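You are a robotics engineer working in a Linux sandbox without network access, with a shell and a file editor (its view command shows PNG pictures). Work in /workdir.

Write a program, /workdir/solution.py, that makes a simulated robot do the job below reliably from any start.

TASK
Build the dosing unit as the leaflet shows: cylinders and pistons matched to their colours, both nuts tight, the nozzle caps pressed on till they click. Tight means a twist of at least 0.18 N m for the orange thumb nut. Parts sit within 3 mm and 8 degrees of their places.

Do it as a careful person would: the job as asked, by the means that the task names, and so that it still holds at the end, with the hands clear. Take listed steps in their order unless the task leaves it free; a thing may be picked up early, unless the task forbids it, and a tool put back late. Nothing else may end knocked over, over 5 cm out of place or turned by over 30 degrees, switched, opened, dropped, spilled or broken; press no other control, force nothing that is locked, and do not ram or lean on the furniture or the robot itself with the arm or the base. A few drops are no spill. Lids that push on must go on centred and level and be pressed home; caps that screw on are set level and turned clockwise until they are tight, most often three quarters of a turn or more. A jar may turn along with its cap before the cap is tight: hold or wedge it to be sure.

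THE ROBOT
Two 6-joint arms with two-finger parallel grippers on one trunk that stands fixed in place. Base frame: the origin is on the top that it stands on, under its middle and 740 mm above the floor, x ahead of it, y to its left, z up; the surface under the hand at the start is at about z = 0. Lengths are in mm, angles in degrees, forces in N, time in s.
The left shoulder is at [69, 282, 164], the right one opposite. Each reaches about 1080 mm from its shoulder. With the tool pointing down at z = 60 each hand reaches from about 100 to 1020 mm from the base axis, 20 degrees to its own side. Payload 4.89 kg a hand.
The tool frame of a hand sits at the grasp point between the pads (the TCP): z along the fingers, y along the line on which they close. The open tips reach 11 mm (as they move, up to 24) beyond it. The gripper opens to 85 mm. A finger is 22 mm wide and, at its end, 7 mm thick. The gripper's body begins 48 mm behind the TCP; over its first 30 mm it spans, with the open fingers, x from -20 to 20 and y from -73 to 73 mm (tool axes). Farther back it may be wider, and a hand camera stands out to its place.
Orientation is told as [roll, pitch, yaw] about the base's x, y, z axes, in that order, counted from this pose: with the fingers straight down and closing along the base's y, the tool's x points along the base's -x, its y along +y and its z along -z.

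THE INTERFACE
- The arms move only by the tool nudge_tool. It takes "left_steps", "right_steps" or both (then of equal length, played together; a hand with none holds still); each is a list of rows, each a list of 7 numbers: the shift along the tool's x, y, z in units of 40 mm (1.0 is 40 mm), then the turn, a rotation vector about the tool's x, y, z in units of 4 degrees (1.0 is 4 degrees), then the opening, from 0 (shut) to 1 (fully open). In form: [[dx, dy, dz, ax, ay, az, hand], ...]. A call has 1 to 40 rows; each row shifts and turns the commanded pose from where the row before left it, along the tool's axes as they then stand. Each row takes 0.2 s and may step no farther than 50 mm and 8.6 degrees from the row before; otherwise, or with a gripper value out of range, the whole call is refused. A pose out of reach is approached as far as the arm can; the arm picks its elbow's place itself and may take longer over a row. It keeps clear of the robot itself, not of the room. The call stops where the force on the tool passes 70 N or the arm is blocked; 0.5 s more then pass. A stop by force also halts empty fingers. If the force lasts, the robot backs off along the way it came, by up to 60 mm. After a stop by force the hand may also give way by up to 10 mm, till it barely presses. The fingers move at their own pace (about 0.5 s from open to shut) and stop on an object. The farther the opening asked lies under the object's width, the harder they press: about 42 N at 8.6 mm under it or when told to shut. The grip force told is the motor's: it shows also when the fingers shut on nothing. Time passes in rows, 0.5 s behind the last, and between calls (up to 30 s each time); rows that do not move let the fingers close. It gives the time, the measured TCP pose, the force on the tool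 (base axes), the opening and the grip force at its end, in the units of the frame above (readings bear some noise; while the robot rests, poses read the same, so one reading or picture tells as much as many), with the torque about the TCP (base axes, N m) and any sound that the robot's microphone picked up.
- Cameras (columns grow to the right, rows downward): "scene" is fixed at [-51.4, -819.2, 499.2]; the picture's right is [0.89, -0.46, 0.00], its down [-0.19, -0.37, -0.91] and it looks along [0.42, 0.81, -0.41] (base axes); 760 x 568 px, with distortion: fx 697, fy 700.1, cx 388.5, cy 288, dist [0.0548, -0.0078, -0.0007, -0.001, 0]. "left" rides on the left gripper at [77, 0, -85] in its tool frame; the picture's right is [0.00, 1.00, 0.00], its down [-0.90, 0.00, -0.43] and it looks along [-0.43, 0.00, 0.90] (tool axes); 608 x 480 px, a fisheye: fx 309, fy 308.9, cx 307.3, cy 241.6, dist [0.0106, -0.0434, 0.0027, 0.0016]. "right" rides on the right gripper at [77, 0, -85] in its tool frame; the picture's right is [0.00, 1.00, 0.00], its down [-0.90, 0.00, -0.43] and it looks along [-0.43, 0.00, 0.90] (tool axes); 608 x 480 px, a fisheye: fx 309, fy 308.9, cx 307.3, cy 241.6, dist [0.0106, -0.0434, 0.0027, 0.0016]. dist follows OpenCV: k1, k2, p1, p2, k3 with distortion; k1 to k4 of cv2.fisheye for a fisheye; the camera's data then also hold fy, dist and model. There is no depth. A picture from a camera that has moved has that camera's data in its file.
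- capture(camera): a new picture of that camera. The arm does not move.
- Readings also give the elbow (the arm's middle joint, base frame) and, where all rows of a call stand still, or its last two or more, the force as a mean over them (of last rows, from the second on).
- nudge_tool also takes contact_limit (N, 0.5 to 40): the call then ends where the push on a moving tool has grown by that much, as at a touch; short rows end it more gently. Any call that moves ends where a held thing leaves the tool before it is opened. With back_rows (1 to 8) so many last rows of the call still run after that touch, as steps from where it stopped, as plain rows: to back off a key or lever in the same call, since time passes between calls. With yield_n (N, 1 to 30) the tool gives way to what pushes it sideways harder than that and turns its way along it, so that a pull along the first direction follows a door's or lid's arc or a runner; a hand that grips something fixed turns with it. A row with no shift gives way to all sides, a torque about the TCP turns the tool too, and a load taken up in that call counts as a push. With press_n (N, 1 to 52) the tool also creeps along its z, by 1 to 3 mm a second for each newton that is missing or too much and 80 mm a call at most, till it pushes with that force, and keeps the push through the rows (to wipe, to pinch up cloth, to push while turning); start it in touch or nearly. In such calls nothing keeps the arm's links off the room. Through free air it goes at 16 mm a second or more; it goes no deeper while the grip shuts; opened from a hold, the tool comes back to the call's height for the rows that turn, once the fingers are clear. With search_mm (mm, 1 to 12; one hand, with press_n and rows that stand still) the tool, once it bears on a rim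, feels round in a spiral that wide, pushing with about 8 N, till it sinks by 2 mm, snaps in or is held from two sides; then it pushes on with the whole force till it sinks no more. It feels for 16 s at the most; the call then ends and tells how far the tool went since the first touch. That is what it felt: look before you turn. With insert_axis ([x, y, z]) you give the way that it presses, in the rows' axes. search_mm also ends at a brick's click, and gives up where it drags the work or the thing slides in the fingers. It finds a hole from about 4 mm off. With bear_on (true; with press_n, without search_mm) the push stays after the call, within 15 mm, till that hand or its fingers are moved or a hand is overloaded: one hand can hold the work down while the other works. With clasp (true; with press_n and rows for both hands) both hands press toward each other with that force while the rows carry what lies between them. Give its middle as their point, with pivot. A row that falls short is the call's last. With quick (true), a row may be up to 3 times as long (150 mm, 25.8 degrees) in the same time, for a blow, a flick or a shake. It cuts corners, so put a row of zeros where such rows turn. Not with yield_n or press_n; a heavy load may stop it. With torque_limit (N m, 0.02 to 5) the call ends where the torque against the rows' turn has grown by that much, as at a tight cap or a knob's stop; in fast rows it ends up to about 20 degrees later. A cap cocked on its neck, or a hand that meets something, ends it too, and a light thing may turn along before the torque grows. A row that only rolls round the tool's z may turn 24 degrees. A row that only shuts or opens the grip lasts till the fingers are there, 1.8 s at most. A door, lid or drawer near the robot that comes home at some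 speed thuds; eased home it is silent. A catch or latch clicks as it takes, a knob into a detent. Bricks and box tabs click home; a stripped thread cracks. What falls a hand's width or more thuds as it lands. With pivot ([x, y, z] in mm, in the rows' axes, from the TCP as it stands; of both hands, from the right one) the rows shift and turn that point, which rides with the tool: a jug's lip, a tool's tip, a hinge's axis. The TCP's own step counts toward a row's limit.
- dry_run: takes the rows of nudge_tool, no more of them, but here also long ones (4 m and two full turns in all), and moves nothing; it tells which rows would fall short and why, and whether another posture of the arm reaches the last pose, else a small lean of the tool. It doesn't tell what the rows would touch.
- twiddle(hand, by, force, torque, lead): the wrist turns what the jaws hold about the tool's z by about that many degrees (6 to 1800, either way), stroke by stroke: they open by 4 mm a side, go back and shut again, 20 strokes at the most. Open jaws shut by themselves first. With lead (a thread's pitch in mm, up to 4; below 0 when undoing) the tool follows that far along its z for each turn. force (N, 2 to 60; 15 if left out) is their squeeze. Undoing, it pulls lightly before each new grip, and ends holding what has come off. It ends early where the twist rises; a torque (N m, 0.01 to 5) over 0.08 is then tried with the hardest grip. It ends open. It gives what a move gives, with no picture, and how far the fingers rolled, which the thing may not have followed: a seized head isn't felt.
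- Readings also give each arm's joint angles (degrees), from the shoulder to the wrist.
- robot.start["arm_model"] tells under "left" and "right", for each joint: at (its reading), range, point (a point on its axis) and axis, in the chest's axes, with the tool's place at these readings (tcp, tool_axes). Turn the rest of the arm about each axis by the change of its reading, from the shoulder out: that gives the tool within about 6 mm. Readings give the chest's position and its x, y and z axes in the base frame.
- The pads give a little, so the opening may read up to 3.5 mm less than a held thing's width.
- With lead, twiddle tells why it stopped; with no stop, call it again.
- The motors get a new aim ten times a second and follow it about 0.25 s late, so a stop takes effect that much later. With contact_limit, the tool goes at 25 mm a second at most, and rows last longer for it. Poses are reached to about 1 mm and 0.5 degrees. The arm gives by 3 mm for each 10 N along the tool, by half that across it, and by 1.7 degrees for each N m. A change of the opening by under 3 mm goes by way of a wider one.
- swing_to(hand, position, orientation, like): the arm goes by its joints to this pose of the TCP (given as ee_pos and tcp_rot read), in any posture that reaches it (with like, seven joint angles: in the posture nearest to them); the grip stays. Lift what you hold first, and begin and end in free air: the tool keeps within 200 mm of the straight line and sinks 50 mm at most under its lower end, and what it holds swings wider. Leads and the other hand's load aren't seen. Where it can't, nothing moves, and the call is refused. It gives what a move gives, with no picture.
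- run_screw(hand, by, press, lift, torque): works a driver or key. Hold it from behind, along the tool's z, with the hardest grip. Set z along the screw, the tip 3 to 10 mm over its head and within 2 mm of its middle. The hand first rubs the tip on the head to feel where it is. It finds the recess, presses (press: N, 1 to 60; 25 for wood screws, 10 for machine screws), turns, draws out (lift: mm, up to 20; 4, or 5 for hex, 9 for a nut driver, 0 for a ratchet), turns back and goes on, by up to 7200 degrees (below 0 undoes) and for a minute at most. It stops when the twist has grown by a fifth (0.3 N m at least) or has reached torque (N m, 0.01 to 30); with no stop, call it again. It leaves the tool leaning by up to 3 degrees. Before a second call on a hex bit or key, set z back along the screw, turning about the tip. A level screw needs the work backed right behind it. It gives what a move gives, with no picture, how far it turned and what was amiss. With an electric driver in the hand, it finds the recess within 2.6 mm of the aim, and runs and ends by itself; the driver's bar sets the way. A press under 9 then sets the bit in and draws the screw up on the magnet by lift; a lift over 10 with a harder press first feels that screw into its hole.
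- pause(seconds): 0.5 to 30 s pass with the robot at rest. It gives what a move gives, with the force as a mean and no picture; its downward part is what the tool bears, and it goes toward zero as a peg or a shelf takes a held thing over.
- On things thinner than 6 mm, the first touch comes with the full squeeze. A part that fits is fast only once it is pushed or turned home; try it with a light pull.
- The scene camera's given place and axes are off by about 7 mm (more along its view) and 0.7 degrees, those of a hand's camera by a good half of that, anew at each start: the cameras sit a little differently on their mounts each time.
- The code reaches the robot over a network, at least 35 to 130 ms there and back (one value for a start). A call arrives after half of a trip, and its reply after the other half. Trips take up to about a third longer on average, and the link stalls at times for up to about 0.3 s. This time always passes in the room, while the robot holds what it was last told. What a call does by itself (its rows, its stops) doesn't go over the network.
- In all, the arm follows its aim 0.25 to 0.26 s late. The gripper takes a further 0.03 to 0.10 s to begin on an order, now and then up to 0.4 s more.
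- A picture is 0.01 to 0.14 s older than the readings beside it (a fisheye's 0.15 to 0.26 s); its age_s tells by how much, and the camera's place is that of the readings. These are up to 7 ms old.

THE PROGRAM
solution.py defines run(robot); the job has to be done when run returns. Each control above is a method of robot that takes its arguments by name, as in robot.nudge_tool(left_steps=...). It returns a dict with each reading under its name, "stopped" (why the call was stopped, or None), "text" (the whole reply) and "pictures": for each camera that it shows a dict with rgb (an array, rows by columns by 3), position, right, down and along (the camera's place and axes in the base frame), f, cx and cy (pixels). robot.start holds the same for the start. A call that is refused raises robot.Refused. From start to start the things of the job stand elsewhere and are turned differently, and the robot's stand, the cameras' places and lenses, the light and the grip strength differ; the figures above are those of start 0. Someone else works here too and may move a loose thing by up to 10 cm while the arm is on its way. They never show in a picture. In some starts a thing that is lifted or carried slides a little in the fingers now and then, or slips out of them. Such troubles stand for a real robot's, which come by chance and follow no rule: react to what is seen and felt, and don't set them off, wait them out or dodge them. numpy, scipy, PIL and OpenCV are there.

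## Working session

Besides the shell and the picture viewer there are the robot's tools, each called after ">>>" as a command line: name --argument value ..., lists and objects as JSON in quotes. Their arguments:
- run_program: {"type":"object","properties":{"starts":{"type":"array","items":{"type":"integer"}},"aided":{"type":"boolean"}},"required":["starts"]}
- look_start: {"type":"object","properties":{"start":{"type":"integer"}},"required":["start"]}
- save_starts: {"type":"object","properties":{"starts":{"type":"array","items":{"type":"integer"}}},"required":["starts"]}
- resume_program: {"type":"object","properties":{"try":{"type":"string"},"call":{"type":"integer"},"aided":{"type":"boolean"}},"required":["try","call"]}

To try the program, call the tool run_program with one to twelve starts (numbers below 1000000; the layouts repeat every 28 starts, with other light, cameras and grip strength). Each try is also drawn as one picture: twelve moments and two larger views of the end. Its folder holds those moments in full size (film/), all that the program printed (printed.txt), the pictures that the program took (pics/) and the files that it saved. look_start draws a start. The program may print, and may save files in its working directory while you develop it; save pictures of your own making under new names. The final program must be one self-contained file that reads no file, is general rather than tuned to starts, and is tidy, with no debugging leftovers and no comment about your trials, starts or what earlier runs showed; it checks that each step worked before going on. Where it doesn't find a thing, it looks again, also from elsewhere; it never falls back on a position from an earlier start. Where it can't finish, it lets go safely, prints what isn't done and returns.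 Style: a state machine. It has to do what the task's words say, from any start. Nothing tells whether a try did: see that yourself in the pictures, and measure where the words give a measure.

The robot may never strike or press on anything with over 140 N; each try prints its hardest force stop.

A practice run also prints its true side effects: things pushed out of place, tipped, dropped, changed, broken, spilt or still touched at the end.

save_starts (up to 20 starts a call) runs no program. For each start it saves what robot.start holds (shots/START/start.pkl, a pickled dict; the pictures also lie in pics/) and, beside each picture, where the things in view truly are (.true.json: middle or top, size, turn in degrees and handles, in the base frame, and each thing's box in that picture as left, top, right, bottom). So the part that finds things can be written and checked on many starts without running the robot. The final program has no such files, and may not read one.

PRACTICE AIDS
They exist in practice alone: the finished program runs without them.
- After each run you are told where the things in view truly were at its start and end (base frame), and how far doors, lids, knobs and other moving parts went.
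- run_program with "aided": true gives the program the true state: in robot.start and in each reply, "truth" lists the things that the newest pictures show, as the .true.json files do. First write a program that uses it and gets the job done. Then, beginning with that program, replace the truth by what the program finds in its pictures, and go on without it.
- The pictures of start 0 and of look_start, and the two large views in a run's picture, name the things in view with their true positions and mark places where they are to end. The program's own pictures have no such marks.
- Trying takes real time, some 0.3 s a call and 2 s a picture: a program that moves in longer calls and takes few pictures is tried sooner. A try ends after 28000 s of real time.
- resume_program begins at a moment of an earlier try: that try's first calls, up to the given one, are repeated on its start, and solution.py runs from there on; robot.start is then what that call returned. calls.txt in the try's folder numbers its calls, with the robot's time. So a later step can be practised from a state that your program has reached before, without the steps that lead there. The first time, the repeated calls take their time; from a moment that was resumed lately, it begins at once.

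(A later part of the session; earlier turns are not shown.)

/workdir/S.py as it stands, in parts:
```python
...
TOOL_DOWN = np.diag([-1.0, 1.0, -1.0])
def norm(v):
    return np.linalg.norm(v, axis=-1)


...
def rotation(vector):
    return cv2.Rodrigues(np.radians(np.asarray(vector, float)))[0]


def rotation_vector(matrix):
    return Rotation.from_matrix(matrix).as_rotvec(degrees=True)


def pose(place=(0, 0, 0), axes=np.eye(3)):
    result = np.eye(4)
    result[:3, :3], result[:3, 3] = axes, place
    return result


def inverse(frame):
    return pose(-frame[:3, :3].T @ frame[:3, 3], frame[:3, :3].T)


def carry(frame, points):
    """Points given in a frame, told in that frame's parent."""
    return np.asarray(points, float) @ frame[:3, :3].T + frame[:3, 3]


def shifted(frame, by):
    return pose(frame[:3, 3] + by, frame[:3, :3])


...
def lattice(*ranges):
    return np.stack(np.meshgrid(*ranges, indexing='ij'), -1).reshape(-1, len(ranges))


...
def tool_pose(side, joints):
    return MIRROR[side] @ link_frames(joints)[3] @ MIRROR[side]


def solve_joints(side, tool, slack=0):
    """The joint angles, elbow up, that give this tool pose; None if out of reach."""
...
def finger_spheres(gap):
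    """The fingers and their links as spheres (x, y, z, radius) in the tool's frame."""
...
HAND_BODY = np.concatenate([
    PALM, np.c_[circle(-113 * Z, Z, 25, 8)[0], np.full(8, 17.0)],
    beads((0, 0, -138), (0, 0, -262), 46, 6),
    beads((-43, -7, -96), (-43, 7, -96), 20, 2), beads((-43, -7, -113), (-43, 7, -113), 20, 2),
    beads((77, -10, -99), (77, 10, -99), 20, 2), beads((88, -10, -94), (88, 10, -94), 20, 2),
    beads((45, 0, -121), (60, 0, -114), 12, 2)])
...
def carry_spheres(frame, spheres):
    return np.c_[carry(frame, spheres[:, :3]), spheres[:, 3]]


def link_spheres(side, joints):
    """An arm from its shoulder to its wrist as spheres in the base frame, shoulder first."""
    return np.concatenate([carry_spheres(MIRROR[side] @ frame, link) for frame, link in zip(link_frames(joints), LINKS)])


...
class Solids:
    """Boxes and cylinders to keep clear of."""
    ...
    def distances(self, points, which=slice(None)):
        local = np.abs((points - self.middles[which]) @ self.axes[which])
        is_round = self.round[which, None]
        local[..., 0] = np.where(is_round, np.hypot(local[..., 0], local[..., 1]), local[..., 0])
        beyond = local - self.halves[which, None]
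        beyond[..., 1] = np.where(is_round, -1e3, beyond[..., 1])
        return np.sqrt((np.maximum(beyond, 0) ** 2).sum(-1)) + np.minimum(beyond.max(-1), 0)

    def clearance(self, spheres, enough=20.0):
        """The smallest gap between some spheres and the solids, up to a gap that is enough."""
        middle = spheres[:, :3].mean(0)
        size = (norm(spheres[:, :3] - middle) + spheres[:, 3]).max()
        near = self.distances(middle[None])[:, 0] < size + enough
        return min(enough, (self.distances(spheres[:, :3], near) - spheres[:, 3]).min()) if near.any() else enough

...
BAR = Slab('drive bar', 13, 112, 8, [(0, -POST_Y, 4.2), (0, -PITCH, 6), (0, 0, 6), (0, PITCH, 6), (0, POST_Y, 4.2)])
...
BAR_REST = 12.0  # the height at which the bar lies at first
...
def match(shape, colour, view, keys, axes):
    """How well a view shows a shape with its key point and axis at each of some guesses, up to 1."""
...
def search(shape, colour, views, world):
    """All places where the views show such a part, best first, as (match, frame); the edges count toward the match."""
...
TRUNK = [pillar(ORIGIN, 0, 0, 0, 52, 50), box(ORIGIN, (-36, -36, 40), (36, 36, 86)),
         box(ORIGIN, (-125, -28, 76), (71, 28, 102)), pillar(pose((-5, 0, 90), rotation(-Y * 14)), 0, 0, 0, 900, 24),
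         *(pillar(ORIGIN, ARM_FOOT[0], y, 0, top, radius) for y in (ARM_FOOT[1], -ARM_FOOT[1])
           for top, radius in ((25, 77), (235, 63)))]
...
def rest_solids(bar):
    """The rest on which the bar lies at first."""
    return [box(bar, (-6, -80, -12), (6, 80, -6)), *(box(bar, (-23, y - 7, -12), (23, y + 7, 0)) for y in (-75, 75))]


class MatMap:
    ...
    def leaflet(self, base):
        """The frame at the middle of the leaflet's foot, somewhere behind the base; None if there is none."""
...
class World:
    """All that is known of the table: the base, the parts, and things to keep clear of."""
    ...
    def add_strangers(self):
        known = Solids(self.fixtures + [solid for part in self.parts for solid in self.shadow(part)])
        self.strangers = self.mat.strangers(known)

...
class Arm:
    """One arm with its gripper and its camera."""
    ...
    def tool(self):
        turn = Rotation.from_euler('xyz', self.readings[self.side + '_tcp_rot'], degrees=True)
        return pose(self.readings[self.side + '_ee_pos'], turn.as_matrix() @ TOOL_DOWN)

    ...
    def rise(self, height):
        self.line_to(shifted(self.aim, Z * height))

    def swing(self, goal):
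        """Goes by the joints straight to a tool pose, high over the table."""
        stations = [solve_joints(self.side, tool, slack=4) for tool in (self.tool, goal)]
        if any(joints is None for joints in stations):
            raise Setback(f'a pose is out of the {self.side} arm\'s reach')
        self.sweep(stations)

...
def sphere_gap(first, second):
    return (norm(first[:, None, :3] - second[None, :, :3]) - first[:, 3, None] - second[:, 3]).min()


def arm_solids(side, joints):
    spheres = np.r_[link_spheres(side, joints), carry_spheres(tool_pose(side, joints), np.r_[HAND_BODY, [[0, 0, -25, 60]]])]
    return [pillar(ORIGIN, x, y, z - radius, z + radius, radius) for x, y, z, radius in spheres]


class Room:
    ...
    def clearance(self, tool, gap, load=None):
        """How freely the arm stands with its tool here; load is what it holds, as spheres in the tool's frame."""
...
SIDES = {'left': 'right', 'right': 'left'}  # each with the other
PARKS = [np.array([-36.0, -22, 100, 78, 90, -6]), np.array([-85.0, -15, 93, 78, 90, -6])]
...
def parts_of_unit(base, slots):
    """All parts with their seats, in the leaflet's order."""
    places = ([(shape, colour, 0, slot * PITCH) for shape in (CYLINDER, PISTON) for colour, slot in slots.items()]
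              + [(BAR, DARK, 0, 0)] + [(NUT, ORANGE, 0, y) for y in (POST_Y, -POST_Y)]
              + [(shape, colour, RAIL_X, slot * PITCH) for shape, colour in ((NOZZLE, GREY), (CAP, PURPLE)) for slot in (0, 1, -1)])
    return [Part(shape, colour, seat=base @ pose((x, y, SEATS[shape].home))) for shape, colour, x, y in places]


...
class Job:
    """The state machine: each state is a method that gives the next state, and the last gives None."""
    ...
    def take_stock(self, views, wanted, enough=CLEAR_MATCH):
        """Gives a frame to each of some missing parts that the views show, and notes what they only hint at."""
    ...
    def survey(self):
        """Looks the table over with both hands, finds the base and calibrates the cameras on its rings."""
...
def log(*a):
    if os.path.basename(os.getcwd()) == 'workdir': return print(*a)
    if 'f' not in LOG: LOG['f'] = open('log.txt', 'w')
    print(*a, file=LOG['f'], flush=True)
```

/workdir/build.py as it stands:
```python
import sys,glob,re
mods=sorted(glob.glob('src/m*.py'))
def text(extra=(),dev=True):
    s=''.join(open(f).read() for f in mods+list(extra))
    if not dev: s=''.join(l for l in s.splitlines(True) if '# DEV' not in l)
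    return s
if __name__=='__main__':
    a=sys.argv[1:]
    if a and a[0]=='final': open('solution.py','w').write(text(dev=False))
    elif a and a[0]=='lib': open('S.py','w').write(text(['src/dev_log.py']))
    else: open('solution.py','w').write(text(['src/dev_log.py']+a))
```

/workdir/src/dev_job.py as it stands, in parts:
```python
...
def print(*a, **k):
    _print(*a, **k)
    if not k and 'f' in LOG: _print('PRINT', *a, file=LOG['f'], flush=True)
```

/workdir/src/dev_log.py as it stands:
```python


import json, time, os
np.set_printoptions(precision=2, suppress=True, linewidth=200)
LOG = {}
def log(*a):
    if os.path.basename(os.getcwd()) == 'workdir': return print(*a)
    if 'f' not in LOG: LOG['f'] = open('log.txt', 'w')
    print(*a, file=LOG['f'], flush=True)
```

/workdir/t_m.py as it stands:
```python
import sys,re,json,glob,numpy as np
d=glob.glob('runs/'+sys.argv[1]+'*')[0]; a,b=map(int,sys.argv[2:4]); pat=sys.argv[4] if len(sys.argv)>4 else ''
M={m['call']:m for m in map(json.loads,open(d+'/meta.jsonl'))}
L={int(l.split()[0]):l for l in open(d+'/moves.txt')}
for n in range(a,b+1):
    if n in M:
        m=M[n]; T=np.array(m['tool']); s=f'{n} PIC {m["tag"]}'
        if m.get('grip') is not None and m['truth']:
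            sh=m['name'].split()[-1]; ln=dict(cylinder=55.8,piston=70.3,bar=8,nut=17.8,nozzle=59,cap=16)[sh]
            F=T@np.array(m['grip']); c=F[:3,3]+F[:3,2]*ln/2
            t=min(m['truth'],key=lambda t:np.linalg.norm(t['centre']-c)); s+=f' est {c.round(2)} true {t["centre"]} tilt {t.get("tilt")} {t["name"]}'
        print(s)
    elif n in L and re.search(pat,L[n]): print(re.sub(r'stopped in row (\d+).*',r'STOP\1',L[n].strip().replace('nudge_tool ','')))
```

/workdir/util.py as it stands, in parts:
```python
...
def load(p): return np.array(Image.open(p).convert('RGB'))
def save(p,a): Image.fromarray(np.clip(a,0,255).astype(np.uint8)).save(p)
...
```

```bash
cd /workdir && python3 t_m.py 015_start2812 238 252 | cut -c1-120;  python3 t_m.py 015_start2812 385 393 | cut -c1-120; python3 t_m.py 015_start2812 448 470 | cut -c1-120; sed -n 53,72p runs/015_start2812/log.txt | cut -c1-140; sed -n 139,143p runs/015_start2812/log.txt | cut -c1-140
```

```text
== t189 call 78 yellow cylinder [702.44 175.73  39.15] left c7 slant -25 g14/8 lift 0.0 to [ 425.09 -163.9    12.  ]
recheck yellow cylinder 0.88 0.81 [702.41 175.8   39.15] [ 0. -0.  1.]
insert yellow cylinder nudge [0. 0. 0.] height 3.8 lift 0.0 off [ 0.91 -0.99] 
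insert yellow cylinder nudge [0. 0. 0.] height 3.7 lift 0.0 off [ 1.16 -0.14] 
insert yellow cylinder nudge [1.5 0.  0. ] height 3.7 lift 0.0 off [ 1.23 -0.69] 
insert yellow cylinder nudge [0.  1.5 0. ] height 3.7 lift 0.0 off [0.34 0.73] 
insert yellow cylinder nudge [-1.5  0.   0. ] height 3.7 lift 0.0 off [0.23 0.12] 
insert yellow cylinder nudge [-0.  -1.5  0. ] height 3.7 lift 0.0 off [-0.25 -1.  ] 
insert yellow cylinder nudge [3. 0. 0.] height 18.1 lift 0.0 off [ 1.88 -0.31] 
insert yellow cylinder nudge [1.5 2.6 0. ] height 3.9 lift 0.0 off [0.57 0.66] 
insert yellow cylinder nudge [-1.5  2.6  0. ] height 4.0 lift 0.0 off [-0.4   1.04] 
insert yellow cylinder nudge [-3.  0.  0.] height 4.0 lift 0.0 off [-0.65 -0.67] 
insert yellow cylinder nudge [-1.5 -2.6  0. ] height 18.9 lift 0.0 off [-1.46 -2.96] 
insert yellow cylinder nudge [ 1.5 -2.6  0. ] height 19.3 lift 0.0 off [ 2.14 -2.95] 
!! SETBACK in insert: the yellow cylinder does not go into its place
PRINT insert: the yellow cylinder does not go into its place
** recover done t327 call 157
insert yellow cylinder nudge [0. 0. 0.] height 6.1 lift 0 off [0.18 0.17] 
recheck yellow cylinder 0.91 0.84 [702.33 176.2   39.15] [-0. -0.  1.]
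== t349 call 168 yellow cylinder [702.33 176.2   39.15] left c10 slant -35 g14/8 lift 0.0 to [ 425.09 -163.9    12.  ]
** recover done t1065 call 394
   seat nozzle shift [-0.04  0.02 26.61] share 0.64 True
** find done t1088 call 402
== t1088 call 402 nozzle [ 357.09 -163.89  100.61] right c4 slant 0 g14/8 lift 6.0 to [ 357.09 -163.89   32.  ]
!! SETBACK in grasp: the fingers shut to 0 mm instead of holding the nozzleTraceback (most recent call last):
  File "/workdir/t_m.py", line 4, in <module>
    L={int(l.split()[0]):l for l in open(d+'/moves.txt')}
       ~~~^^^^^^^^^^^^^^
ValueError: invalid literal for int() with base 10: 't:'
Traceback (most recent call last):
  File "/workdir/t_m.py", line 4, in <module>
    L={int(l.split()[0]):l for l in open(d+'/moves.txt')}
       ~~~^^^^^^^^^^^^^^
ValueError: invalid literal for int() with base 10: 't:'
Traceback (most recent call last):
  File "/workdir/t_m.py", line 4, in <module>
    L={int(l.split()[0]):l for l in open(d+'/moves.txt')}
       ~~~^^^^^^^^^^^^^^
ValueError: invalid literal for int() with base 10: 't:'
```

```bash
cd /workdir && sed -i "s|for l in open(d+'/moves.txt')}|for l in open(d+'/moves.txt') if l[:1].isdigit()}|" t_m.py && cat > t_r.py <<'E'
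import S,re,glob,sys,ast
from S import *
# self-clearances at all poses of runs
def poses(d):
    for l in open(d+'/moves.txt'):
        m=re.match(r'(\d+) (\w+) (\w+) (left|right) \d+ t \S+ (\[.*?\]) (\[.*?\])',l)
        if m:
            p,r=map(ast.literal_eval,m.group(5,6))
            yield int(m[1]),m[2],m[4],pose(p,Rotation.from_euler('xyz',r,degrees=True).as_matrix()@TOOL_DOWN)
def gaps(side,T):
    j=solve_joints(side,T,slack=30); L=link_spheres(side,j); body=carry_spheres(T,HAND_BODY); fing=carry_spheres(T,finger_spheres(40))
    tr=Solids(TRUNK); o={}
    for nm,s in (('up',L[3:14]),('fore',L[14:22]),('wr',L[22:]),('body',body),('fin',fing)):
        D=tr.distances(s[:,:3])-s[:,3]; o[nm]=(round(D.min()),int(D.min(1).argmin()))
    return j.round(),o,round(sphere_gap(np.r_[body,fing[::12]],L[:19])),round(sphere_gap(L[22:],L[:10]))
if __name__=='__main__':
    d=glob.glob('runs/'+sys.argv[1]+'*')[0]; want=list(map(int,sys.argv[2:]))
    for n,st,side,T in poses(d):
        if n in want: print(n,st,side,T[:3,3],*gaps(side,T))
E
python3 t_r.py 015_start2813 148 150 154 157 159 161 165; python3 t_r.py 015_start2812 $(seq 238 251) $(seq 385 393) $(seq 448 470) | cut -c1-210
```

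```text
148 approach right [290.2 304.3  74.1] [ 65.  60.  37.  73. 100. -22.] {'up': (28, 5), 'fore': (225, 3), 'wr': (123, 7), 'body': (125, 7), 'fin': (113, 7)} 140 311
150 grasp right [289.9 302.6  72. ] [ 65.  60.  37.  73. 100. -22.] {'up': (28, 5), 'fore': (225, 3), 'wr': (122, 7), 'body': (126, 7), 'fin': (113, 7)} 141 310
154 grasp right [289.2 302.9  40.1] [ 65.  61.  39.  76. 100. -22.] {'up': (29, 5), 'fore': (223, 3), 'wr': (111, 7), 'body': (124, 7), 'fin': (112, 7)} 146 309
157 grasp right [285.  297.2  31.1] [ 66.  63.  37.  74. 101. -22.] {'up': (29, 5), 'fore': (218, 3), 'wr': (100, 7), 'body': (116, 7), 'fin': (109, 7)} 139 310
159 transfer right [284.2 297.1  55.2] [ 66.  62.  36.  71. 101. -22.] {'up': (29, 5), 'fore': (219, 3), 'wr': (106, 7), 'body': (116, 7), 'fin': (108, 7)} 135 312
161 transfer right [285.6 296.7  59.1] [ 66.  62.  35.  71. 101. -22.] {'up': (29, 5), 'fore': (220, 3), 'wr': (108, 7), 'body': (117, 7), 'fin': (110, 7)} 134 312
165 let_go right [286.1 295.9  52.7] [ 66.  62.  36.  72. 101. -22.] {'up': (29, 5), 'fore': (220, 3), 'wr': (107, 7), 'body': (118, 7), 'fin': (111, 7)} 135 311
239 approach right [ 158.  -348.9  125.8] [ 17. -33. 146.  85. 113. -38.] {'up': (23, 5), 'fore': (102, 5), 'wr': (98, 5), 'body': (22, 5), 'fin': (29, 5)} 24 103
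241 grasp right [ 158.4 -348.4  107.8] [ 17. -32. 148.  89. 113. -37.] {'up': (23, 5), 'fore': (87, 5), 'wr': (82, 5), 'body': (18, 5), 'fin': (30, 5)} 29 89
242 grasp right [ 158.6 -348.7  109.1] [ 17. -32. 148.  89. 113. -37.] {'up': (23, 5), 'fore': (88, 5), 'wr': (83, 5), 'body': (18, 5), 'fin': (30, 5)} 29 90
243 grasp right [ 158.6 -346.5   94.6] [ 18. -30. 149.  92. 113. -37.] {'up': (22, 5), 'fore': (78, 5), 'wr': (72, 5), 'body': (19, 5), 'fin': (31, 5)} 27 81
244 grasp right [ 158.5 -346.6   94.6] [ 18. -30. 149.  92. 113. -37.] {'up': (22, 5), 'fore': (78, 5), 'wr': (72, 5), 'body': (19, 5), 'fin': (31, 5)} 27 81
246 let_go right [ 158.5 -346.5   94.6] [ 18. -30. 149.  92. 113. -37.] {'up': (22, 5), 'fore': (78, 5), 'wr': (72, 5), 'body': (19, 5), 'fin': (31, 5)} 27 81
247 let_go right [ 156.6 -347.9  146.4] [ 17. -35. 143.  80. 113. -37.] {'up': (23, 5), 'fore': (120, 5), 'wr': (117, 5), 'body': (34, 5), 'fin': (29, 5)} 19 118
248 find right [ 199.4 -302.4  215.1] [ -7. -58. 138.  80.  90. 123.] {'up': (28, 5), 'fore': (153, 5), 'wr': (170, 5), 'body': (88, 5), 'fin': (96, 5)} 38 144
249 find right [ 199.5 -302.3  214. ] [ -7. -58. 138.  80.  90. 123.] {'up': (28, 5), 'fore': (153, 5), 'wr': (169, 5), 'body': (87, 5), 'fin': (96, 5)} 38 143
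251 approach right [ 199.4 -302.3  214. ] [ -7. -58. 138.  80.  90. 123.] {'up': (28, 5), 'fore': (153, 5), 'wr': (169, 5), 'body': (87, 5), 'fin': (96, 5)} 37 143
386 approach right [ 225.  -781.3  412.8] [-85. -15.  93.  78.  90.  -6.] {'up': (20, 5), 'fore': (302, 5), 'wr': (418, 5), 'body': (347, 5), 'fin': (355, 5)} 165 266
387 approach left [ 185.1 -224.7  160.9] [ 82.  31.  89. 120. 134. -72.] {'up': (22, 7), 'fore': (117, 3), 'wr': (68, 3), 'body': (78, 5), 'fin': (85, 5)} 178 270
388 approach left [  98.6 -268.7   77. ] [ 90.  41.  85. 123. 135. -85.] {'up': (25, 7), 'fore': (52, 3), 'wr': (80, 5), 'body': (43, 5), 'fin': (14, 5)} 188 275
390 grasp left [  98.6 -267.    59.6] [ 90.  42.  86. 126. 135. -87.] {'up': (25, 7), 'fore': (50, 3), 'wr': (81, 5), 'body': (45, 5), 'fin': (17, 5)} 186 274
391 grasp left [  97.8 -268.8   61.3] [ 90.  42.  86. 126. 135. -87.] {'up': (25, 7), 'fore': (50, 3), 'wr': (81, 5), 'body': (44, 5), 'fin': (15, 5)} 187 274
392 grasp left [  99.4 -267.7   53.2] [ 90.  43.  86. 126. 135. -86.] {'up': (25, 7), 'fore': (49, 3), 'wr': (81, 5), 'body': (44, 5), 'fin': (16, 5)} 186 274
393 grasp left [  99.4 -267.7   53.4] [ 90.  43.  86. 126. 135. -86.] {'up': (25, 7), 'fore': (49, 3), 'wr': (81, 5), 'body': (44, 5), 'fin': (16, 5)} 186 274
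449 approach right [ 225.2 -780.5  416.5] [-85. -15.  93.  78.  90.  -6.] {'up': (20, 5), 'fore': (302, 5), 'wr': (420, 5), 'body': (349, 5), 'fin': (356, 5)} 165 267
450 approach left [ 185.1 -220.6  161.4] [ 79.  28.  91. 122. 125. -77.] {'up': (22, 7), 'fore': (138, 3), 'wr': (74, 3), 'body': (89, 5), 'fin': (96, 5)} 190 269
451 approach left [  98.3 -266.7   76.1] [ 87.  39.  86. 124. 125. -90.] {'up': (24, 7), 'fore': (74, 3), 'wr': (69, 5), 'body': (44, 5), 'fin': (17, 5)} 188 274
453 grasp left [ 100.6 -267.2   61.7] [ 87.  40.  84. 122. 125. -86.] {'up': (24, 7), 'fore': (75, 3), 'wr': (56, 5), 'body': (40, 5), 'fin': (13, 5)} 189 275
454 grasp left [ 100.5 -267.4   62.9] [ 87.  40.  84. 122. 125. -86.] {'up': (24, 7), 'fore': (75, 3), 'wr': (56, 5), 'body': (39, 5), 'fin': (13, 5)} 189 275
455 grasp left [ 100.  -268.9   45.1] [ 87.  42.  85. 124. 125. -86.] {'up': (25, 7), 'fore': (71, 3), 'wr': (54, 5), 'body': (39, 5), 'fin': (12, 5)} 188 275
456 grasp left [ 100.  -268.9   45.2] [ 87.  42.  85. 124. 125. -86.] {'up': (25, 7), 'fore': (71, 3), 'wr': (54, 5), 'body': (39, 5), 'fin': (12, 5)} 188 275
458 let_go left [ 100.  -268.9   45.1] [ 87.  42.  85. 124. 125. -86.] {'up': (25, 7), 'fore': (71, 3), 'wr': (54, 5), 'body': (39, 5), 'fin': (12, 5)} 188 275
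459 let_go left [ 100.9 -269.5   78. ] [ 87.  39.  83. 120. 125. -85.] {'up': (24, 7), 'fore': (77, 3), 'wr': (59, 5), 'body': (38, 5), 'fin': (11, 5)} 190 276
460 finish right [ 246.4 -766.2  414.1] [-82. -16.  93.  78.  90.  -6.] {'up': (20, 5), 'fore': (301, 5), 'wr': (417, 5), 'body': (345, 5), 'fin': (351, 5)} 165 266
461 finish left [414.1 484.9 411. ] [-30. -19.  96.  76.  94. -10.] {'up': (20, 7), 'fore': (295, 7), 'wr': (406, 7), 'body': (327, 7), 'fin': (323, 7)} 154 264
462 finish left [404.8 502.1 397. ] [-36. -22. 100.  78.  90.  -6.] {'up': (21, 7), 'fore': (288, 7), 'wr': (384, 7), 'body': (307, 7), 'fin': (308, 7)} 166 260
```

```bash
cd /workdir && grep -l -i "dry" runs/*/solution.py runs/*/printed.txt | head; grep -h -i -m6 "short" runs/00[3-9]*/printed.txt | cut -c1-600 | head; python3 - <<'E'
import pickle,glob
d=pickle.load(open(sorted(glob.glob('shots/*/start.pkl'))[0],'rb'))
print(d.keys()); am=d['arm_model']['right']
print(am if not isinstance(am,dict) else {k:(v if k!='joints' else None) for k,v in am.items()})
for j in am['joints']: print(j)
E
```

```text
runs/004_start0/solution.py
{'stopped': None, 'text': 'right hand would fall short: row 2, 3 (row 2: the arm would meet the other arm; short by 299.0 mm and 0.0 degrees; no clear posture reaches the last pose from here)', 'right hand would fall short': 'row 2, 3 (row 2: the arm would meet the other arm; short by 299.0 mm and 0.0 degrees; no clear posture reaches the last pose from here)', 'truth': [{'name': 'red pump cylinder', 'centre': [413.0, 143.0, 28.0], 'size': [30.0, 30.0, 56.0], 'yaw': 10.0, 'tilt': 0, 'foot_top_z': [0.0, 56.0]}, {'name': 'red piston', 'centre': [464.0, -208.0, 36.0], 'size': [22.0, 22.0, 71.0], 
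dict_keys(['stopped', 'text', 't', 'left_ee_pos', 'left_tcp_rot', 'left_force', 'left_wrist_torque', 'left_finger_gap', 'left_grasp_force', 'left_joint angles', 'left_elbow', 'right_ee_pos', 'right_tcp_rot', 'right_force', 'right_wrist_torque', 'right_finger_gap', 'right_grasp_force', 'right_joint angles', 'right_elbow', 'chest position', 'chest axes', 'pictures', 'arm_model'])
{'at': [1.63, 4.83, 0.0, 85.57, 90.4, 90.0, 1.63], 'range': [[-170.0, 170.0], [-95.0, 112.0], [0.0, 0.0], [2.0, 164.0], [-66.0, 273.0], [-170.0, 170.0], [-175.0, 175.0]], 'point': [[60.0, -420.0, 0.0], [56.1, -282.1, 0.0], [56.1, -282.1, 0.0], [95.6, -412.0, 423.5], [487.4, -400.9, 420.8], [483.8, -273.9, 420.8], [583.8, -271.1, 320.8]], 'axis': [[0.0, 0.0, 1.0], [-0.0284, 0.9996, 0.0], [0.0, 0.0, 0.0], [-0.0284, 0.9996, 0.0], [0.0284, -0.9996, 0.0], [-0.9996, -0.0284, 0.0], [0.0, 0.0, -1.0]], 'slides': [False, False, False, False, False, False, False], 'tcp': [583.8, -271.1, 178.7], 'tool_axes': [[-1.0, 0.0, 0.0], [0.0, 1.0, 0.0], [0.0, 0.0, -1.0]]}Traceback (most recent call last):
  File "<stdin>", line 5, in <module>
KeyError: 'joints'
```

```bash
cd /workdir && cat > src/dev_probe.py <<'E'


def run(robot):
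    import pickle
    readings = dict(robot.start); arms = {s: Arm(robot, s, readings) for s in SIDES}
    for arm in arms.values():
        arm.rise(400 - arm.tool[2, 3]); arm.swing(tool_pose(arm.side, PARKS[0]))
    rng = np.random.default_rng(1); out = []; t0 = time.time()
    for park in PARKS:
        arms['left'].swing(tool_pose('left', park))
        arm = arms['right']; other = Solids(arm_solids('left', park)); trunk = Solids(TRUNK)
        first = solve_joints('right', arm.tool, slack=4); n = 0
        while n < (420 if park is PARKS[0] else 180) and time.time() - t0 < 1500:
            near = rng.random() < 0.55
            place = rng.uniform((-40, -600, 25), (330, 100, 200)) if near else rng.uniform((30, -100, 25), (600, 520, 200))
            T = pose(place, rotation(Z * rng.uniform(-180, 180)) @ rotation(Y * rng.uniform(-65, 65)) @ TOOL_DOWN)
            j = solve_joints('right', T)
            if j is None: continue
            L = link_spheres('right', j); body = carry_spheres(T, HAND_BODY); fing = carry_spheres(T, finger_spheres(40)); alls = np.r_[L[8:], body, fing]
            g = min(trunk.clearance(alls, 200), other.clearance(alls, 200) - 40, sphere_gap(np.r_[body, fing[::12]], L[:19]) - 10)
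            if not -25 < g < 45: continue
            up = solve_joints('right', shifted(T, Z * 170))
            if up is None: continue
            J = [first + s * (up - first) for s in np.linspace(0, 1, 13)[1:]] + [up + s * (j - up) for s in np.linspace(0, 1, 15)[1:]]
            P = [tool_pose('right', q) for q in J]; gap = rng.choice([22., 30, 44, 85])
            steps = [inverse(a) @ b for a, b in zip([arm.tool] + P, P)]
            rows = [np.r_[s[:3, 3] / 40, rotation_vector(s[:3, :3]) / 4, gap / 85].tolist() for s in steps]
            t = time.time()
            try: r = robot.dry_run(right_steps=rows)
            except robot.Refused as e: r = dict(text='REFUSED ' + str(e))
            r.pop('truth', None); out.append(dict(park=park, J=np.array(J), gap=gap, reply=r, dt=time.time() - t)); n += 1
            if n % 20 == 0: pickle.dump(out, open('probe.pkl', 'wb'))
    pickle.dump(out, open('probe.pkl', 'wb')); print(len(out), time.time() - t0, robot.pause(seconds=0.5)['t'])
E
python3 build.py src/dev_probe.py
```

```text
(no output)
```

>>> run_program --starts '[2813]' --aided true

```text
start 2813: the program ran to its end; ended at 61 s after 607 calls; force stops 0; side effects: none; picture: runs/016_start2813/film.png
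truly, at the start (base frame, mm): red pump cylinder middle [549.0, 200.0, 28.0], turned 63.0 degrees; red piston middle [235.0, -297.0, 36.0], turned 14.0 degrees; filling nozzle middle [448.0, -397.0, 8.0], turned 168.0 degrees; green pump cylinder middle [114.0, 33.0, 28.0], turned 114.0 degrees; green piston middle [74.0, -277.0, 10.0], turned 23.0 degrees; filling nozzle middle [160.0, -243.0, 8.0], turned 139.0 degrees; yellow pump cylinder middle [358.0, 259.0, 28.0], turned 109.0 degrees; yellow piston middle [430.0, -254.0, 36.0], turned 157.0 degrees; filling nozzle middle [179.0, -168.0, 8.0], turned 177.0 degrees; black drive bar middle [254.0, 5.0, 16.0], turned -108.0 degrees; purple nozzle cap middle [140.0, -77.0, 8.0], turned 50.0 degrees; purple nozzle cap middle [441.0, -196.0, 8.0], turned -74.0 degrees; purple nozzle cap middle [173.0, 20.0, 8.0], turned 154.0 degrees; orange thumb nut middle [200.0, 199.0, 9.0], turned -119.0 degrees; orange thumb nut middle [439.0, -105.0, 9.0], turned -124.0 degrees; leaflet middle [586.0, -110.0, 133.0], turned -90.0 degrees
truly, at the end (base frame, mm): red pump cylinder middle [549.0, 200.0, 28.0], turned 63.0 degrees; red piston middle [235.0, -297.0, 36.0], turned 14.0 degrees; filling nozzle middle [448.0, -397.0, 8.0], turned 168.0 degrees; green pump cylinder middle [114.0, 33.0, 28.0], turned 114.0 degrees; green piston middle [74.0, -277.0, 10.0], turned 23.0 degrees; filling nozzle middle [160.0, -243.0, 8.0], turned 139.0 degrees; yellow pump cylinder middle [358.0, 259.0, 28.0], turned 109.0 degrees; yellow piston middle [430.0, -254.0, 36.0], turned 157.0 degrees; filling nozzle middle [179.0, -168.0, 8.0], turned 177.0 degrees; black drive bar middle [254.0, 5.0, 16.0], turned -108.0 degrees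; purple nozzle cap middle [140.0, -77.0, 8.0], turned 50.0 degrees; purple nozzle cap middle [441.0, -196.0, 8.0], turned -74.0 degrees; purple nozzle cap middle [173.0, 20.0, 8.0], turned 154.0 degrees; orange thumb nut middle [200.0, 199.0, 9.0], turned -119.0 degrees; orange thumb nut middle [439.0, -105.0, 9.0], turned -124.0 degrees; worn roller middle [377.0, -520.0, 11.0], turned 90.0 degrees
600 196.00983929634094 60.5
```

```bash
cd /workdir && cat > t_q.py <<'E'
import pickle,re,collections,S
from S import *
D=pickle.load(open('runs/016_start2813/probe.pkl','rb'))
C=collections.Counter(); R=[]
for d in D:
    t=d['reply']['text']; m=re.search(r'\(row (\d+): (.*?); short by ([\d.]+) mm and ([\d.]+)',t)
    d['row'],d['why'],d['short']=(int(m[1]),m[2],float(m[3])) if m else (None,t[:60],0)
    C[d['why']]+=1
if __name__=='__main__':
    print(C); print([d['reply'] for d in D if d['row']][:2], [d['reply'] for d in D if not d['row']][:1])
E
python3 t_q.py | cut -c1-1500
```

```text
Counter({'every row is in reach': 407, "the arm would meet the robot's body": 160, 'the arm would meet the other arm': 33})
[{'stopped': None, 'text': "right hand would fall short: row 20, 21, 22, 23, 24, 25, 26 (row 20: the arm would meet the robot's body; short by 12.0 mm and 0.0 degrees; no clear posture reaches the last pose from here; it does with the tool turned by [-11.0, 7.0, 8.0] degrees about the base axes)", 'right hand would fall short': "row 20, 21, 22, 23, 24, 25, 26 (row 20: the arm would meet the robot's body; short by 12.0 mm and 0.0 degrees; no clear posture reaches the last pose from here; it does with the tool turned by [-11.0, 7.0, 8.0] degrees about the base axes)", 'pictures': {}}, {'stopped': None, 'text': "right hand would fall short: row 26 (row 26: the arm would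 meet the robot's body; short by 6.0 mm and 0.0 degrees; no clear posture reaches the last pose from here; it does with the tool turned by [-1.0, 11.0, 11.0] degrees about the base axes)", 'right hand would fall short': "row 26 (row 26: the arm would meet the robot's body; short by 6.0 mm and 0.0 degrees; no clear posture reaches the last pose from here; it does with the tool turned by [-1.0, 11.0, 11.0] degrees about the base axes)", 'pictures': {}}] [{'stopped': None, 'text': 'every row is in reach', 'every row is in reach': '', 'pictures': {}}]
```

```bash
cd /workdir && cat > t_q2.py <<'E'
from t_q import *
tr=Solids(TRUNK)
def feats(j,gap,park):
    T=tool_pose('right',j); L=link_spheres('right',j); body=carry_spheres(T,HAND_BODY); fing=carry_spheres(T,finger_spheres(round(gap)))[::3]
    G=dict(up=L[3:14],fore=L[14:22],wr=L[22:],body=body,fin=fing); o={}
    OT=tool_pose('left',park); OL=link_spheres('left',park); O=dict(oup=OL[:14],ofore=OL[14:22],owr=OL[22:],obody=carry_spheres(OT,HAND_BODY),ofin=carry_spheres(OT,finger_spheres(85))[::3])
    for n,s in G.items():
        d=(tr.distances(s[:,:3])-s[:,3]).min(1)
        for k,nm in enumerate(['foot','neck','chest','mast','rflange','rped','lflange','lped']):
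            if not (n=='up' and k in(4,5)): o[n+'-'+nm]=d[k]
        for m,q in O.items(): o[n+'-'+m]=sphere_gap(s,q)
    for n in ('body','fin','wr'):
        o[n+'-sh']=sphere_gap(G[n],L[:3]); o[n+'-up']=sphere_gap(G[n],L[3:10])
        if n!='wr': o[n+'-fore']=sphere_gap(G[n],L[14:22])
    return o
if __name__=='__main__':
    ok=collections.defaultdict(list); bad=[]
    for d in D:
        n=d['row']-1 if d['row'] else len(d['J'])
        F=[feats(j,d['gap'],d['park']) for j in d['J'][max(0,n-14):n]]
        for k in (F[0] if F else ()): ok[k].append(min(f[k] for f in F))
        if d['row']: bad.append((d,feats(d['J'][n],d['gap'],d['park'])))
    pickle.dump((dict(ok),bad),open('v/q.pkl','wb'))
E
python3 t_q2.py; cat > t_q3.py <<'E'
from t_q import *
ok,bad=pickle.load(open('v/q.pkl','rb'))
lo={k:np.sort(v)[:4] for k,v in ok.items()}
B=collections.defaultdict(list)
for d,f in bad:
    ks=[k for k in f if ('-o' in k)==('other' in d['why'])]
    k=min(ks,key=lambda k:f[k]-min(lo[k][1],70)); B[k].append((round(f[k]),d['short']))
for k in sorted(B): print(k,'ok lows',lo[k].round(),'n',len(B[k]),'fails top',sorted(B[k])[::-1][:8])
print({k:round(v[0]) for k,v in lo.items() if k not in B and v[0]<60})
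E
python3 t_q3.py
```

```text
body-foot ok lows [-3.  2. 11. 12.] n 1 fails top [(-2, 6.0)]
body-mast ok lows [-16. -14. -13. -10.] n 11 fails top [(-1, 10.0), (-3, 12.0), (-7, 11.0), (-9, 7.0), (-14, 10.0), (-19, 10.0), (-23, 14.0), (-28, 22.0)]
body-oup ok lows [ 6.  8.  8. 12.] n 15 fails top [(26, 5.0), (24, 8.0), (18, 20.0), (17, 12.0), (15, 19.0), (12, 35.0), (2, 64.0), (1, 11.0)]
body-sh ok lows [-7. -3. -0. -0.] n 3 fails top [(6, 6.0), (4, 4.0), (-10, 12.0)]
body-up ok lows [17. 34. 39. 41.] n 1 fails top [(8, 12.0)]
fin-chest ok lows [-16. -15. -14. -13.] n 2 fails top [(-13, 6.0), (-16, 12.0)]
fin-fore ok lows [54. 57. 60. 61.] n 3 fails top [(61, 7.0), (56, 35.0), (53, 24.0)]
fin-mast ok lows [-9. -3. -1.  0.] n 31 fails top [(18, 10.0), (16, 9.0), (15, 6.0), (15, 4.0), (14, 6.0), (13, 15.0), (13, 13.0), (12, 5.0)]
fin-neck ok lows [-6. -4. -3.  1.] n 2 fails top [(5, 5.0), (-9, 5.0)]
fin-oup ok lows [16. 20. 21. 24.] n 2 fails top [(29, 10.0), (-49, 110.0)]
fin-rflange ok lows [27. 39. 40. 44.] n 1 fails top [(60, 9.0)]
fin-rped ok lows [ 4.  6.  9. 10.] n 23 fails top [(35, 11.0), (29, 5.0), (27, 14.0), (26, 8.0), (20, 9.0), (19, 3.0), (18, 9.0), (15, 13.0)]
fin-sh ok lows [2. 3. 3. 4.] n 54 fails top [(37, 7.0), (37, 3.0), (33, 6.0), (29, 6.0), (29, 5.0), (29, 5.0), (28, 11.0), (28, 6.0)]
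fin-up ok lows [20. 24. 28. 30.] n 10 fails top [(40, 6.0), (38, 13.0), (38, 5.0), (35, 41.0), (34, 5.0), (22, 11.0), (19, 9.0), (16, 19.0)]
fore-mast ok lows [25. 46. 63. 78.] n 2 fails top [(61, 5.0), (27, 32.0)]
fore-rped ok lows [16. 19. 20. 21.] n 1 fails top [(34, 14.0)]
up-mast ok lows [-24. -19. -13.  -3.] n 3 fails top [(7, 3.0), (-14, 6.0), (-22, 6.0)]
wr-mast ok lows [-19. -14. -11.  -9.] n 10 fails top [(1, 3.0), (-7, 15.0), (-9, 9.0), (-9, 3.0), (-11, 6.0), (-12, 12.0), (-14, 12.0), (-20, 6.0)]
wr-neck ok lows [ 2. 26. 31. 34.] n 1 fails top [(18, 3.0)]
wr-oup ok lows [10. 14. 16. 19.] n 16 fails top [(28, 8.0), (18, 19.0), (14, 10.0), (13, 24.0), (11, 40.0), (9, 33.0), (7, 4.0), (2, 10.0)]
wr-up ok lows [14. 15. 17. 18.] n 1 fails top [(19, 4.0)]
{'wr-foot': 23, 'wr-chest': -9, 'wr-rped': 8, 'wr-owr': 20, 'wr-obody': 23, 'wr-ofin': 8, 'body-neck': -15, 'body-chest': -22, 'body-rped': 23, 'body-owr': 15, 'body-obody': -16, 'body-ofin': 8, 'fin-foot': -8, 'fin-obody': 54, 'fin-ofin': 15, 'body-fore': -6, 'wr-sh': 17}
```

```bash
cd /workdir && cat > t_q4.py <<'E'
from t_q import *
from scipy.optimize import minimize
tr=Solids(TRUNK)
HP=np.array([[0,0,z] for z in (10,-10,-30,-50,-70,-100,-140,-190,-240)]+[[80,0,-96],[-43,0,-105],[0,45,-60],[0,-45,-60],[0,35,0],[0,-35,0]],float)
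ON=['foot','neck','chest','mast','rflange','rped','lflange','lped','sh','up','fore','osh','oup','ofore','owr','ohand']
def dist(j,park):
    T=tool_pose('right',j); L=link_spheres('right',j); P=np.r_[carry(T,HP),L[3:,:3]]
    OT=tool_pose('left',park); OL=link_spheres('left',park)
    def sg(s): return (norm(P[:,None]-s[None,:,:3])-s[:,3]).min(1)
    Dm=np.r_[tr.distances(P),[sg(L[:3]),sg(L[3:14]),sg(L[14:22]),sg(OL[:3]),sg(OL[3:14]),sg(OL[14:22]),sg(OL[22:]),sg(carry_spheres(OT,np.r_[HAND_BODY,finger_spheres(85)[::5]]))]].T
    n=len(HP); Dm[n:]-=L[3:,3:]
    G=np.r_[Dm[:n],[Dm[n:n+11].min(0),Dm[n+11:n+19].min(0),Dm[n+19:].min(0)]]
    G[n,[4,5,8,9,10]]=999; G[n+1,[9,10]]=999; G[n+2,10]=999; G[5:9,10]=999
    return G
X_=[];y=[];gp=[]
for d in D:
    n=d['row']-1 if d['row'] else len(d['J'])
    for j in d['J'][max(0,n-14):n][::-1][::3]: X_.append(dist(j,d['park'])); y.append(1); gp.append(d['gap'])
    if d['row']: X_.append(dist(d['J'][n],d['park'])); y.append(0); gp.append(d['gap'])
X_=np.array(X_); y=np.array(y); pickle.dump((X_,y,np.array(gp),ON,HP),open('v/q4.pkl','wb'))
E
python3 t_q4.py; cat > t_q5.py <<'E'
import pickle,numpy as np
from scipy.optimize import minimize
np.set_printoptions(precision=0,suppress=True,linewidth=200)
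X,y,gp,ON,HP=pickle.load(open('v/q4.pkl','rb')); n,m=X.shape[1:]; s=2*y-1
def f(p,tau,T):
    G=(X-p[:n,None]-p[None,n:]).reshape(len(X),-1); mn=G.min(1,keepdims=True); W=np.exp(-(G-mn)/T); g=mn[:,0]-T*np.log(W.sum(1)); W/=W.sum(1,keepdims=True)
    w=np.where(y,1,3); z=-s*g/tau; L=(w*np.logaddexp(0,z)).sum(); dg=w*(-s/tau)/(1+np.exp(-z)); A=-(dg[:,None]*W).sum(0).reshape(n,m)
    return L+0.002*(p[n:]**2).sum(),np.r_[A.sum(1),A.sum(0)+0.004*p[n:]]
p=np.r_[np.full(len(HP),30.),0,0,0,np.zeros(m)]
for tau,T in ((8,6),(4,3),(2,1)): p=minimize(f,p,args=(tau,T),jac=True).x
G=(X-p[:n,None]-p[None,n:]).reshape(len(X),-1); g=G.min(1)
print([(tuple(h),round(r)) for h,r in zip(HP.astype(int).tolist(),p)],p[len(HP):n]); print(dict(zip(ON,p[n:].round())))
print('fails top',np.sort(g[y==0])[::-1][:20]); print('oks low',np.sort(g[y==1])[:30])
for k in np.argsort(-g*(y==0))[:6]: print(divmod(G[k].argmin(),m),g[k].round(),gp[k])
E
python3 t_q5.py
```

```text
[((0, 0, 10), -185), ((0, 0, -10), -182), ((0, 0, -30), -155), ((0, 0, -50), -136), ((0, 0, -70), -113), ((0, 0, -100), -57), ((0, 0, -140), 52), ((0, 0, -190), -125), ((0, 0, -240), 2), ((80, 0, -96), 17), ((-43, 0, -105), -211), ((0, 45, -60), 41), ((0, -45, -60), 42), ((0, 35, 0), 24), ((0, -35, 0), 22)] [-362. -198.   -0.]
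{'foot': np.float64(-5.0), 'neck': np.float64(-19.0), 'chest': np.float64(-42.0), 'mast': np.float64(-5.0), 'rflange': np.float64(-0.0), 'rped': np.float64(6.0), 'lflange': np.float64(0.0), 'lped': np.float64(0.0), 'sh': np.float64(11.0), 'up': np.float64(18.0), 'fore': np.float64(24.0), 'osh': np.float64(-7.0), 'oup': np.float64(23.0), 'ofore': np.float64(0.0), 'owr': np.float64(-0.0), 'ohand': np.float64(-4.0)}
fails top [31. 25. 25. 21. 15. 11. 10.  9.  8.  8.  8.  6.  6.  6.  6.  5.  5.  5.  4.  4.]
oks low [-18. -18. -18. -17. -15. -14. -13. -13. -13. -13. -12. -12. -11. -11. -11. -11. -10. -10. -10. -10.  -9.  -9.  -9.  -9.  -9.  -9.  -9.  -8.  -8.  -8.]
(np.int64(11), np.int64(10)) 31.0 85.0
(np.int64(13), np.int64(8)) 25.0 44.0
(np.int64(12), np.int64(10)) 25.0 44.0
(np.int64(12), np.int64(10)) 21.0 44.0
(np.int64(12), np.int64(5)) 15.0 30.0
(np.int64(17), np.int64(12)) 11.0 22.0
```

```bash
cd /workdir && sed -e 's/finger_spheres(round(gap))/finger_spheres(85)/; s#v/q.pkl#v/q.pkl#' t_q2.py > t_q2b.py && python3 t_q2b.py && python3 t_q3.py | cut -c1-170
```

```text
body-foot ok lows [-3.  2. 11. 12.] n 1 fails top [(-2, 6.0)]
body-mast ok lows [-16. -14. -13. -10.] n 12 fails top [(-1, 10.0), (-3, 12.0), (-7, 11.0), (-9, 7.0), (-12, 6.0), (-14, 10.0), (-19, 10.0), (-23, 14.0)]
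body-oup ok lows [ 6.  8.  8. 12.] n 15 fails top [(26, 5.0), (24, 8.0), (18, 20.0), (17, 12.0), (15, 19.0), (12, 35.0), (2, 64.0), (1, 11.0)]
body-sh ok lows [-7. -3. -0. -0.] n 3 fails top [(6, 6.0), (4, 4.0), (-10, 12.0)]
body-up ok lows [17. 34. 39. 41.] n 1 fails top [(8, 12.0)]
fin-chest ok lows [-15. -15. -15. -14.] n 1 fails top [(-16, 12.0)]
fin-foot ok lows [5. 5. 7. 8.] n 1 fails top [(0, 5.0)]
fin-fore ok lows [49. 54. 56. 57.] n 4 fails top [(62, 3.0), (53, 24.0), (52, 7.0), (46, 35.0)]
fin-mast ok lows [-8. -3. -2. -1.] n 33 fails top [(5, 5.0), (3, 9.0), (2, 15.0), (2, 11.0), (2, 10.0), (2, 8.0), (2, 4.0), (2, 4.0)]
fin-neck ok lows [-11.  -6.  -6.  -4.] n 1 fails top [(-9, 5.0)]
fin-oup ok lows [ 6. 16. 17. 20.] n 2 fails top [(20, 10.0), (-51, 110.0)]
fin-rflange ok lows [28. 39. 44. 44.] n 2 fails top [(47, 9.0), (45, 14.0)]
fin-rped ok lows [1. 2. 7. 8.] n 14 fails top [(13, 11.0), (12, 13.0), (11, 8.0), (11, 5.0), (8, 3.0), (6, 4.0), (5, 15.0), (5, 11.0)]
fin-sh ok lows [2. 4. 4. 5.] n 60 fails top [(23, 3.0), (22, 7.0), (21, 11.0), (21, 10.0), (20, 9.0), (20, 7.0), (19, 11.0), (18, 6.0)]
fin-up ok lows [24. 24. 24. 26.] n 13 fails top [(28, 9.0), (27, 15.0), (26, 6.0), (25, 5.0), (22, 11.0), (19, 6.0), (19, 5.0), (17, 41.0)]
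fore-mast ok lows [25. 46. 63. 78.] n 1 fails top [(27, 32.0)]
up-mast ok lows [-24. -19. -13.  -3.] n 3 fails top [(7, 3.0), (-14, 6.0), (-22, 6.0)]
wr-mast ok lows [-19. -14. -11.  -9.] n 8 fails top [(-9, 9.0), (-9, 3.0), (-11, 6.0), (-12, 12.0), (-14, 12.0), (-20, 6.0), (-22, 19.0), (-57, 37.0)]
wr-neck ok lows [ 2. 26. 31. 34.] n 1 fails top [(18, 3.0)]
wr-oup ok lows [10. 14. 16. 19.] n 16 fails top [(28, 8.0), (18, 19.0), (14, 10.0), (13, 24.0), (11, 40.0), (9, 33.0), (7, 4.0), (2, 10.0)]
wr-up ok lows [14. 15. 17. 18.] n 1 fails top [(19, 4.0)]
{'fore-rped': 16, 'wr-foot': 23, 'wr-chest': -9, 'wr-rped': 8, 'wr-owr': 20, 'wr-obody': 23, 'wr-ofin': 8, 'body-neck': -15, 'body-chest': -22, 'body-rped': 23, 'body-owr
```

```bash
cd /workdir && cat > t_w.py <<'E'
import S,sys,pickle,os
from S import *
import dv
from util import save,label
def world(run):
    V,U=dv.survey(S,run); found=U['right']; lg=S.log; S.log=lambda *a:None
    job=Job.__new__(Job); job.hunches=[]; job.examined=[]
    w=job.world=World(found[0],V); w.parts=parts_of_unit(*found); job.take_stock(V,w.parts)
    for part in w.parts:
        if part.shape is BAR and part.frame is not None and part.frame[2,3]>BAR_REST/2: w.fixtures+=rest_solids(part.frame)
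    w.add_strangers(); S.log=lg
    return job,w,V
def top(w,path):
    xs,ys=np.arange(860,-100,-1.5),np.arange(700,-800,-1.5); g=lattice(xs,ys,[0.]); im=np.zeros((len(g),3))+40
    for z in (3,10,20,35,60,90,130,180):
        for so,c in ((w.fixtures,(1,1,1)),(w.strangers,(1.5,.4,.4)),([s for p in w.parts for s in p.solids],(1.5,1.3,0))):
            for s in so:
                near=np.flatnonzero(norm(g[:,:2]-s[0][:2,3])<norm(s[1])+1)
                im[near[Solids([s]).distances(g[near]+z*Z)[0]<0]]=np.array(c)*(90+z*.8)
    save(path,np.clip(im,0,255).reshape(len(xs),len(ys),3).astype(np.uint8))
if __name__=='__main__':
    job,w,V=world(sys.argv[1]); top(w,'v/w.png')
    for s in w.strangers: print(s[0][:3,3].round(),s[1].round())
    print(w.wall,None if w.leaflet is None else w.leaflet[:3,3])
E
python3 t_w.py 015_start2807; grep -n "PRINT\|^==" runs/015_start2807/log.txt | cut -c1-150
```

```text
[ 140. -328.   10.] [16.  9. 10.]
[ 222. -674.   18.] [82. 30. 18.]
[ 267. -517.   10.] [18. 15. 10.]
[ 278. -445.   10.] [12. 10. 10.]
[ 278. -373.   10.] [12. 10. 10.]
[ 354. -714.   28.] [50. 54. 28.]
[ 348. -502.   10.] [30. 30. 10.]
[ 346. -589.   10.] [ 9. 10. 10.]
[ 357. -362.   12.] [10.  9. 12.]
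[ 378. -426.   10.] [10.  9. 10.]
[ 440. -506.   10.] [26. 28. 10.]
[ 418. -364.   12.] [ 9.  8. 12.]
[ 450. -426.   10.] [10.  9. 10.]
[ 588. -610.  142.] [ 99. 153. 142.]
[ 591. -242.   10.] [ 8. 12. 10.]
[658. 227. 142.] [ 18.  28. 142.]
[ 681. -241.  142.] [  6.   6. 142.]
696.0 [489.02  -9.97   0.  ]
37:== t93 call 50 yellow cylinder [359.18 189.87  39.15] left c2 slant 0 g14/8 lift 0.0 to [375.06 -64.06  12.  ]
41:== t152 call 66 green cylinder [273.4  173.    39.15] left c2 slant 0 g14/8 lift 0.0 to [375.02 -10.06  12.  ]
45:PRINT no grip was found for the red cylinder
48:PRINT no grip was found for the red cylinder
51:PRINT no grip was found for the red cylinder
54:PRINT no grip was found for the red cylinder
57:PRINT Not done: red cylinder, yellow piston, green piston, red piston, drive bar, nut, nut, nozzle, nozzle, nozzle, cap, cap, cap
```

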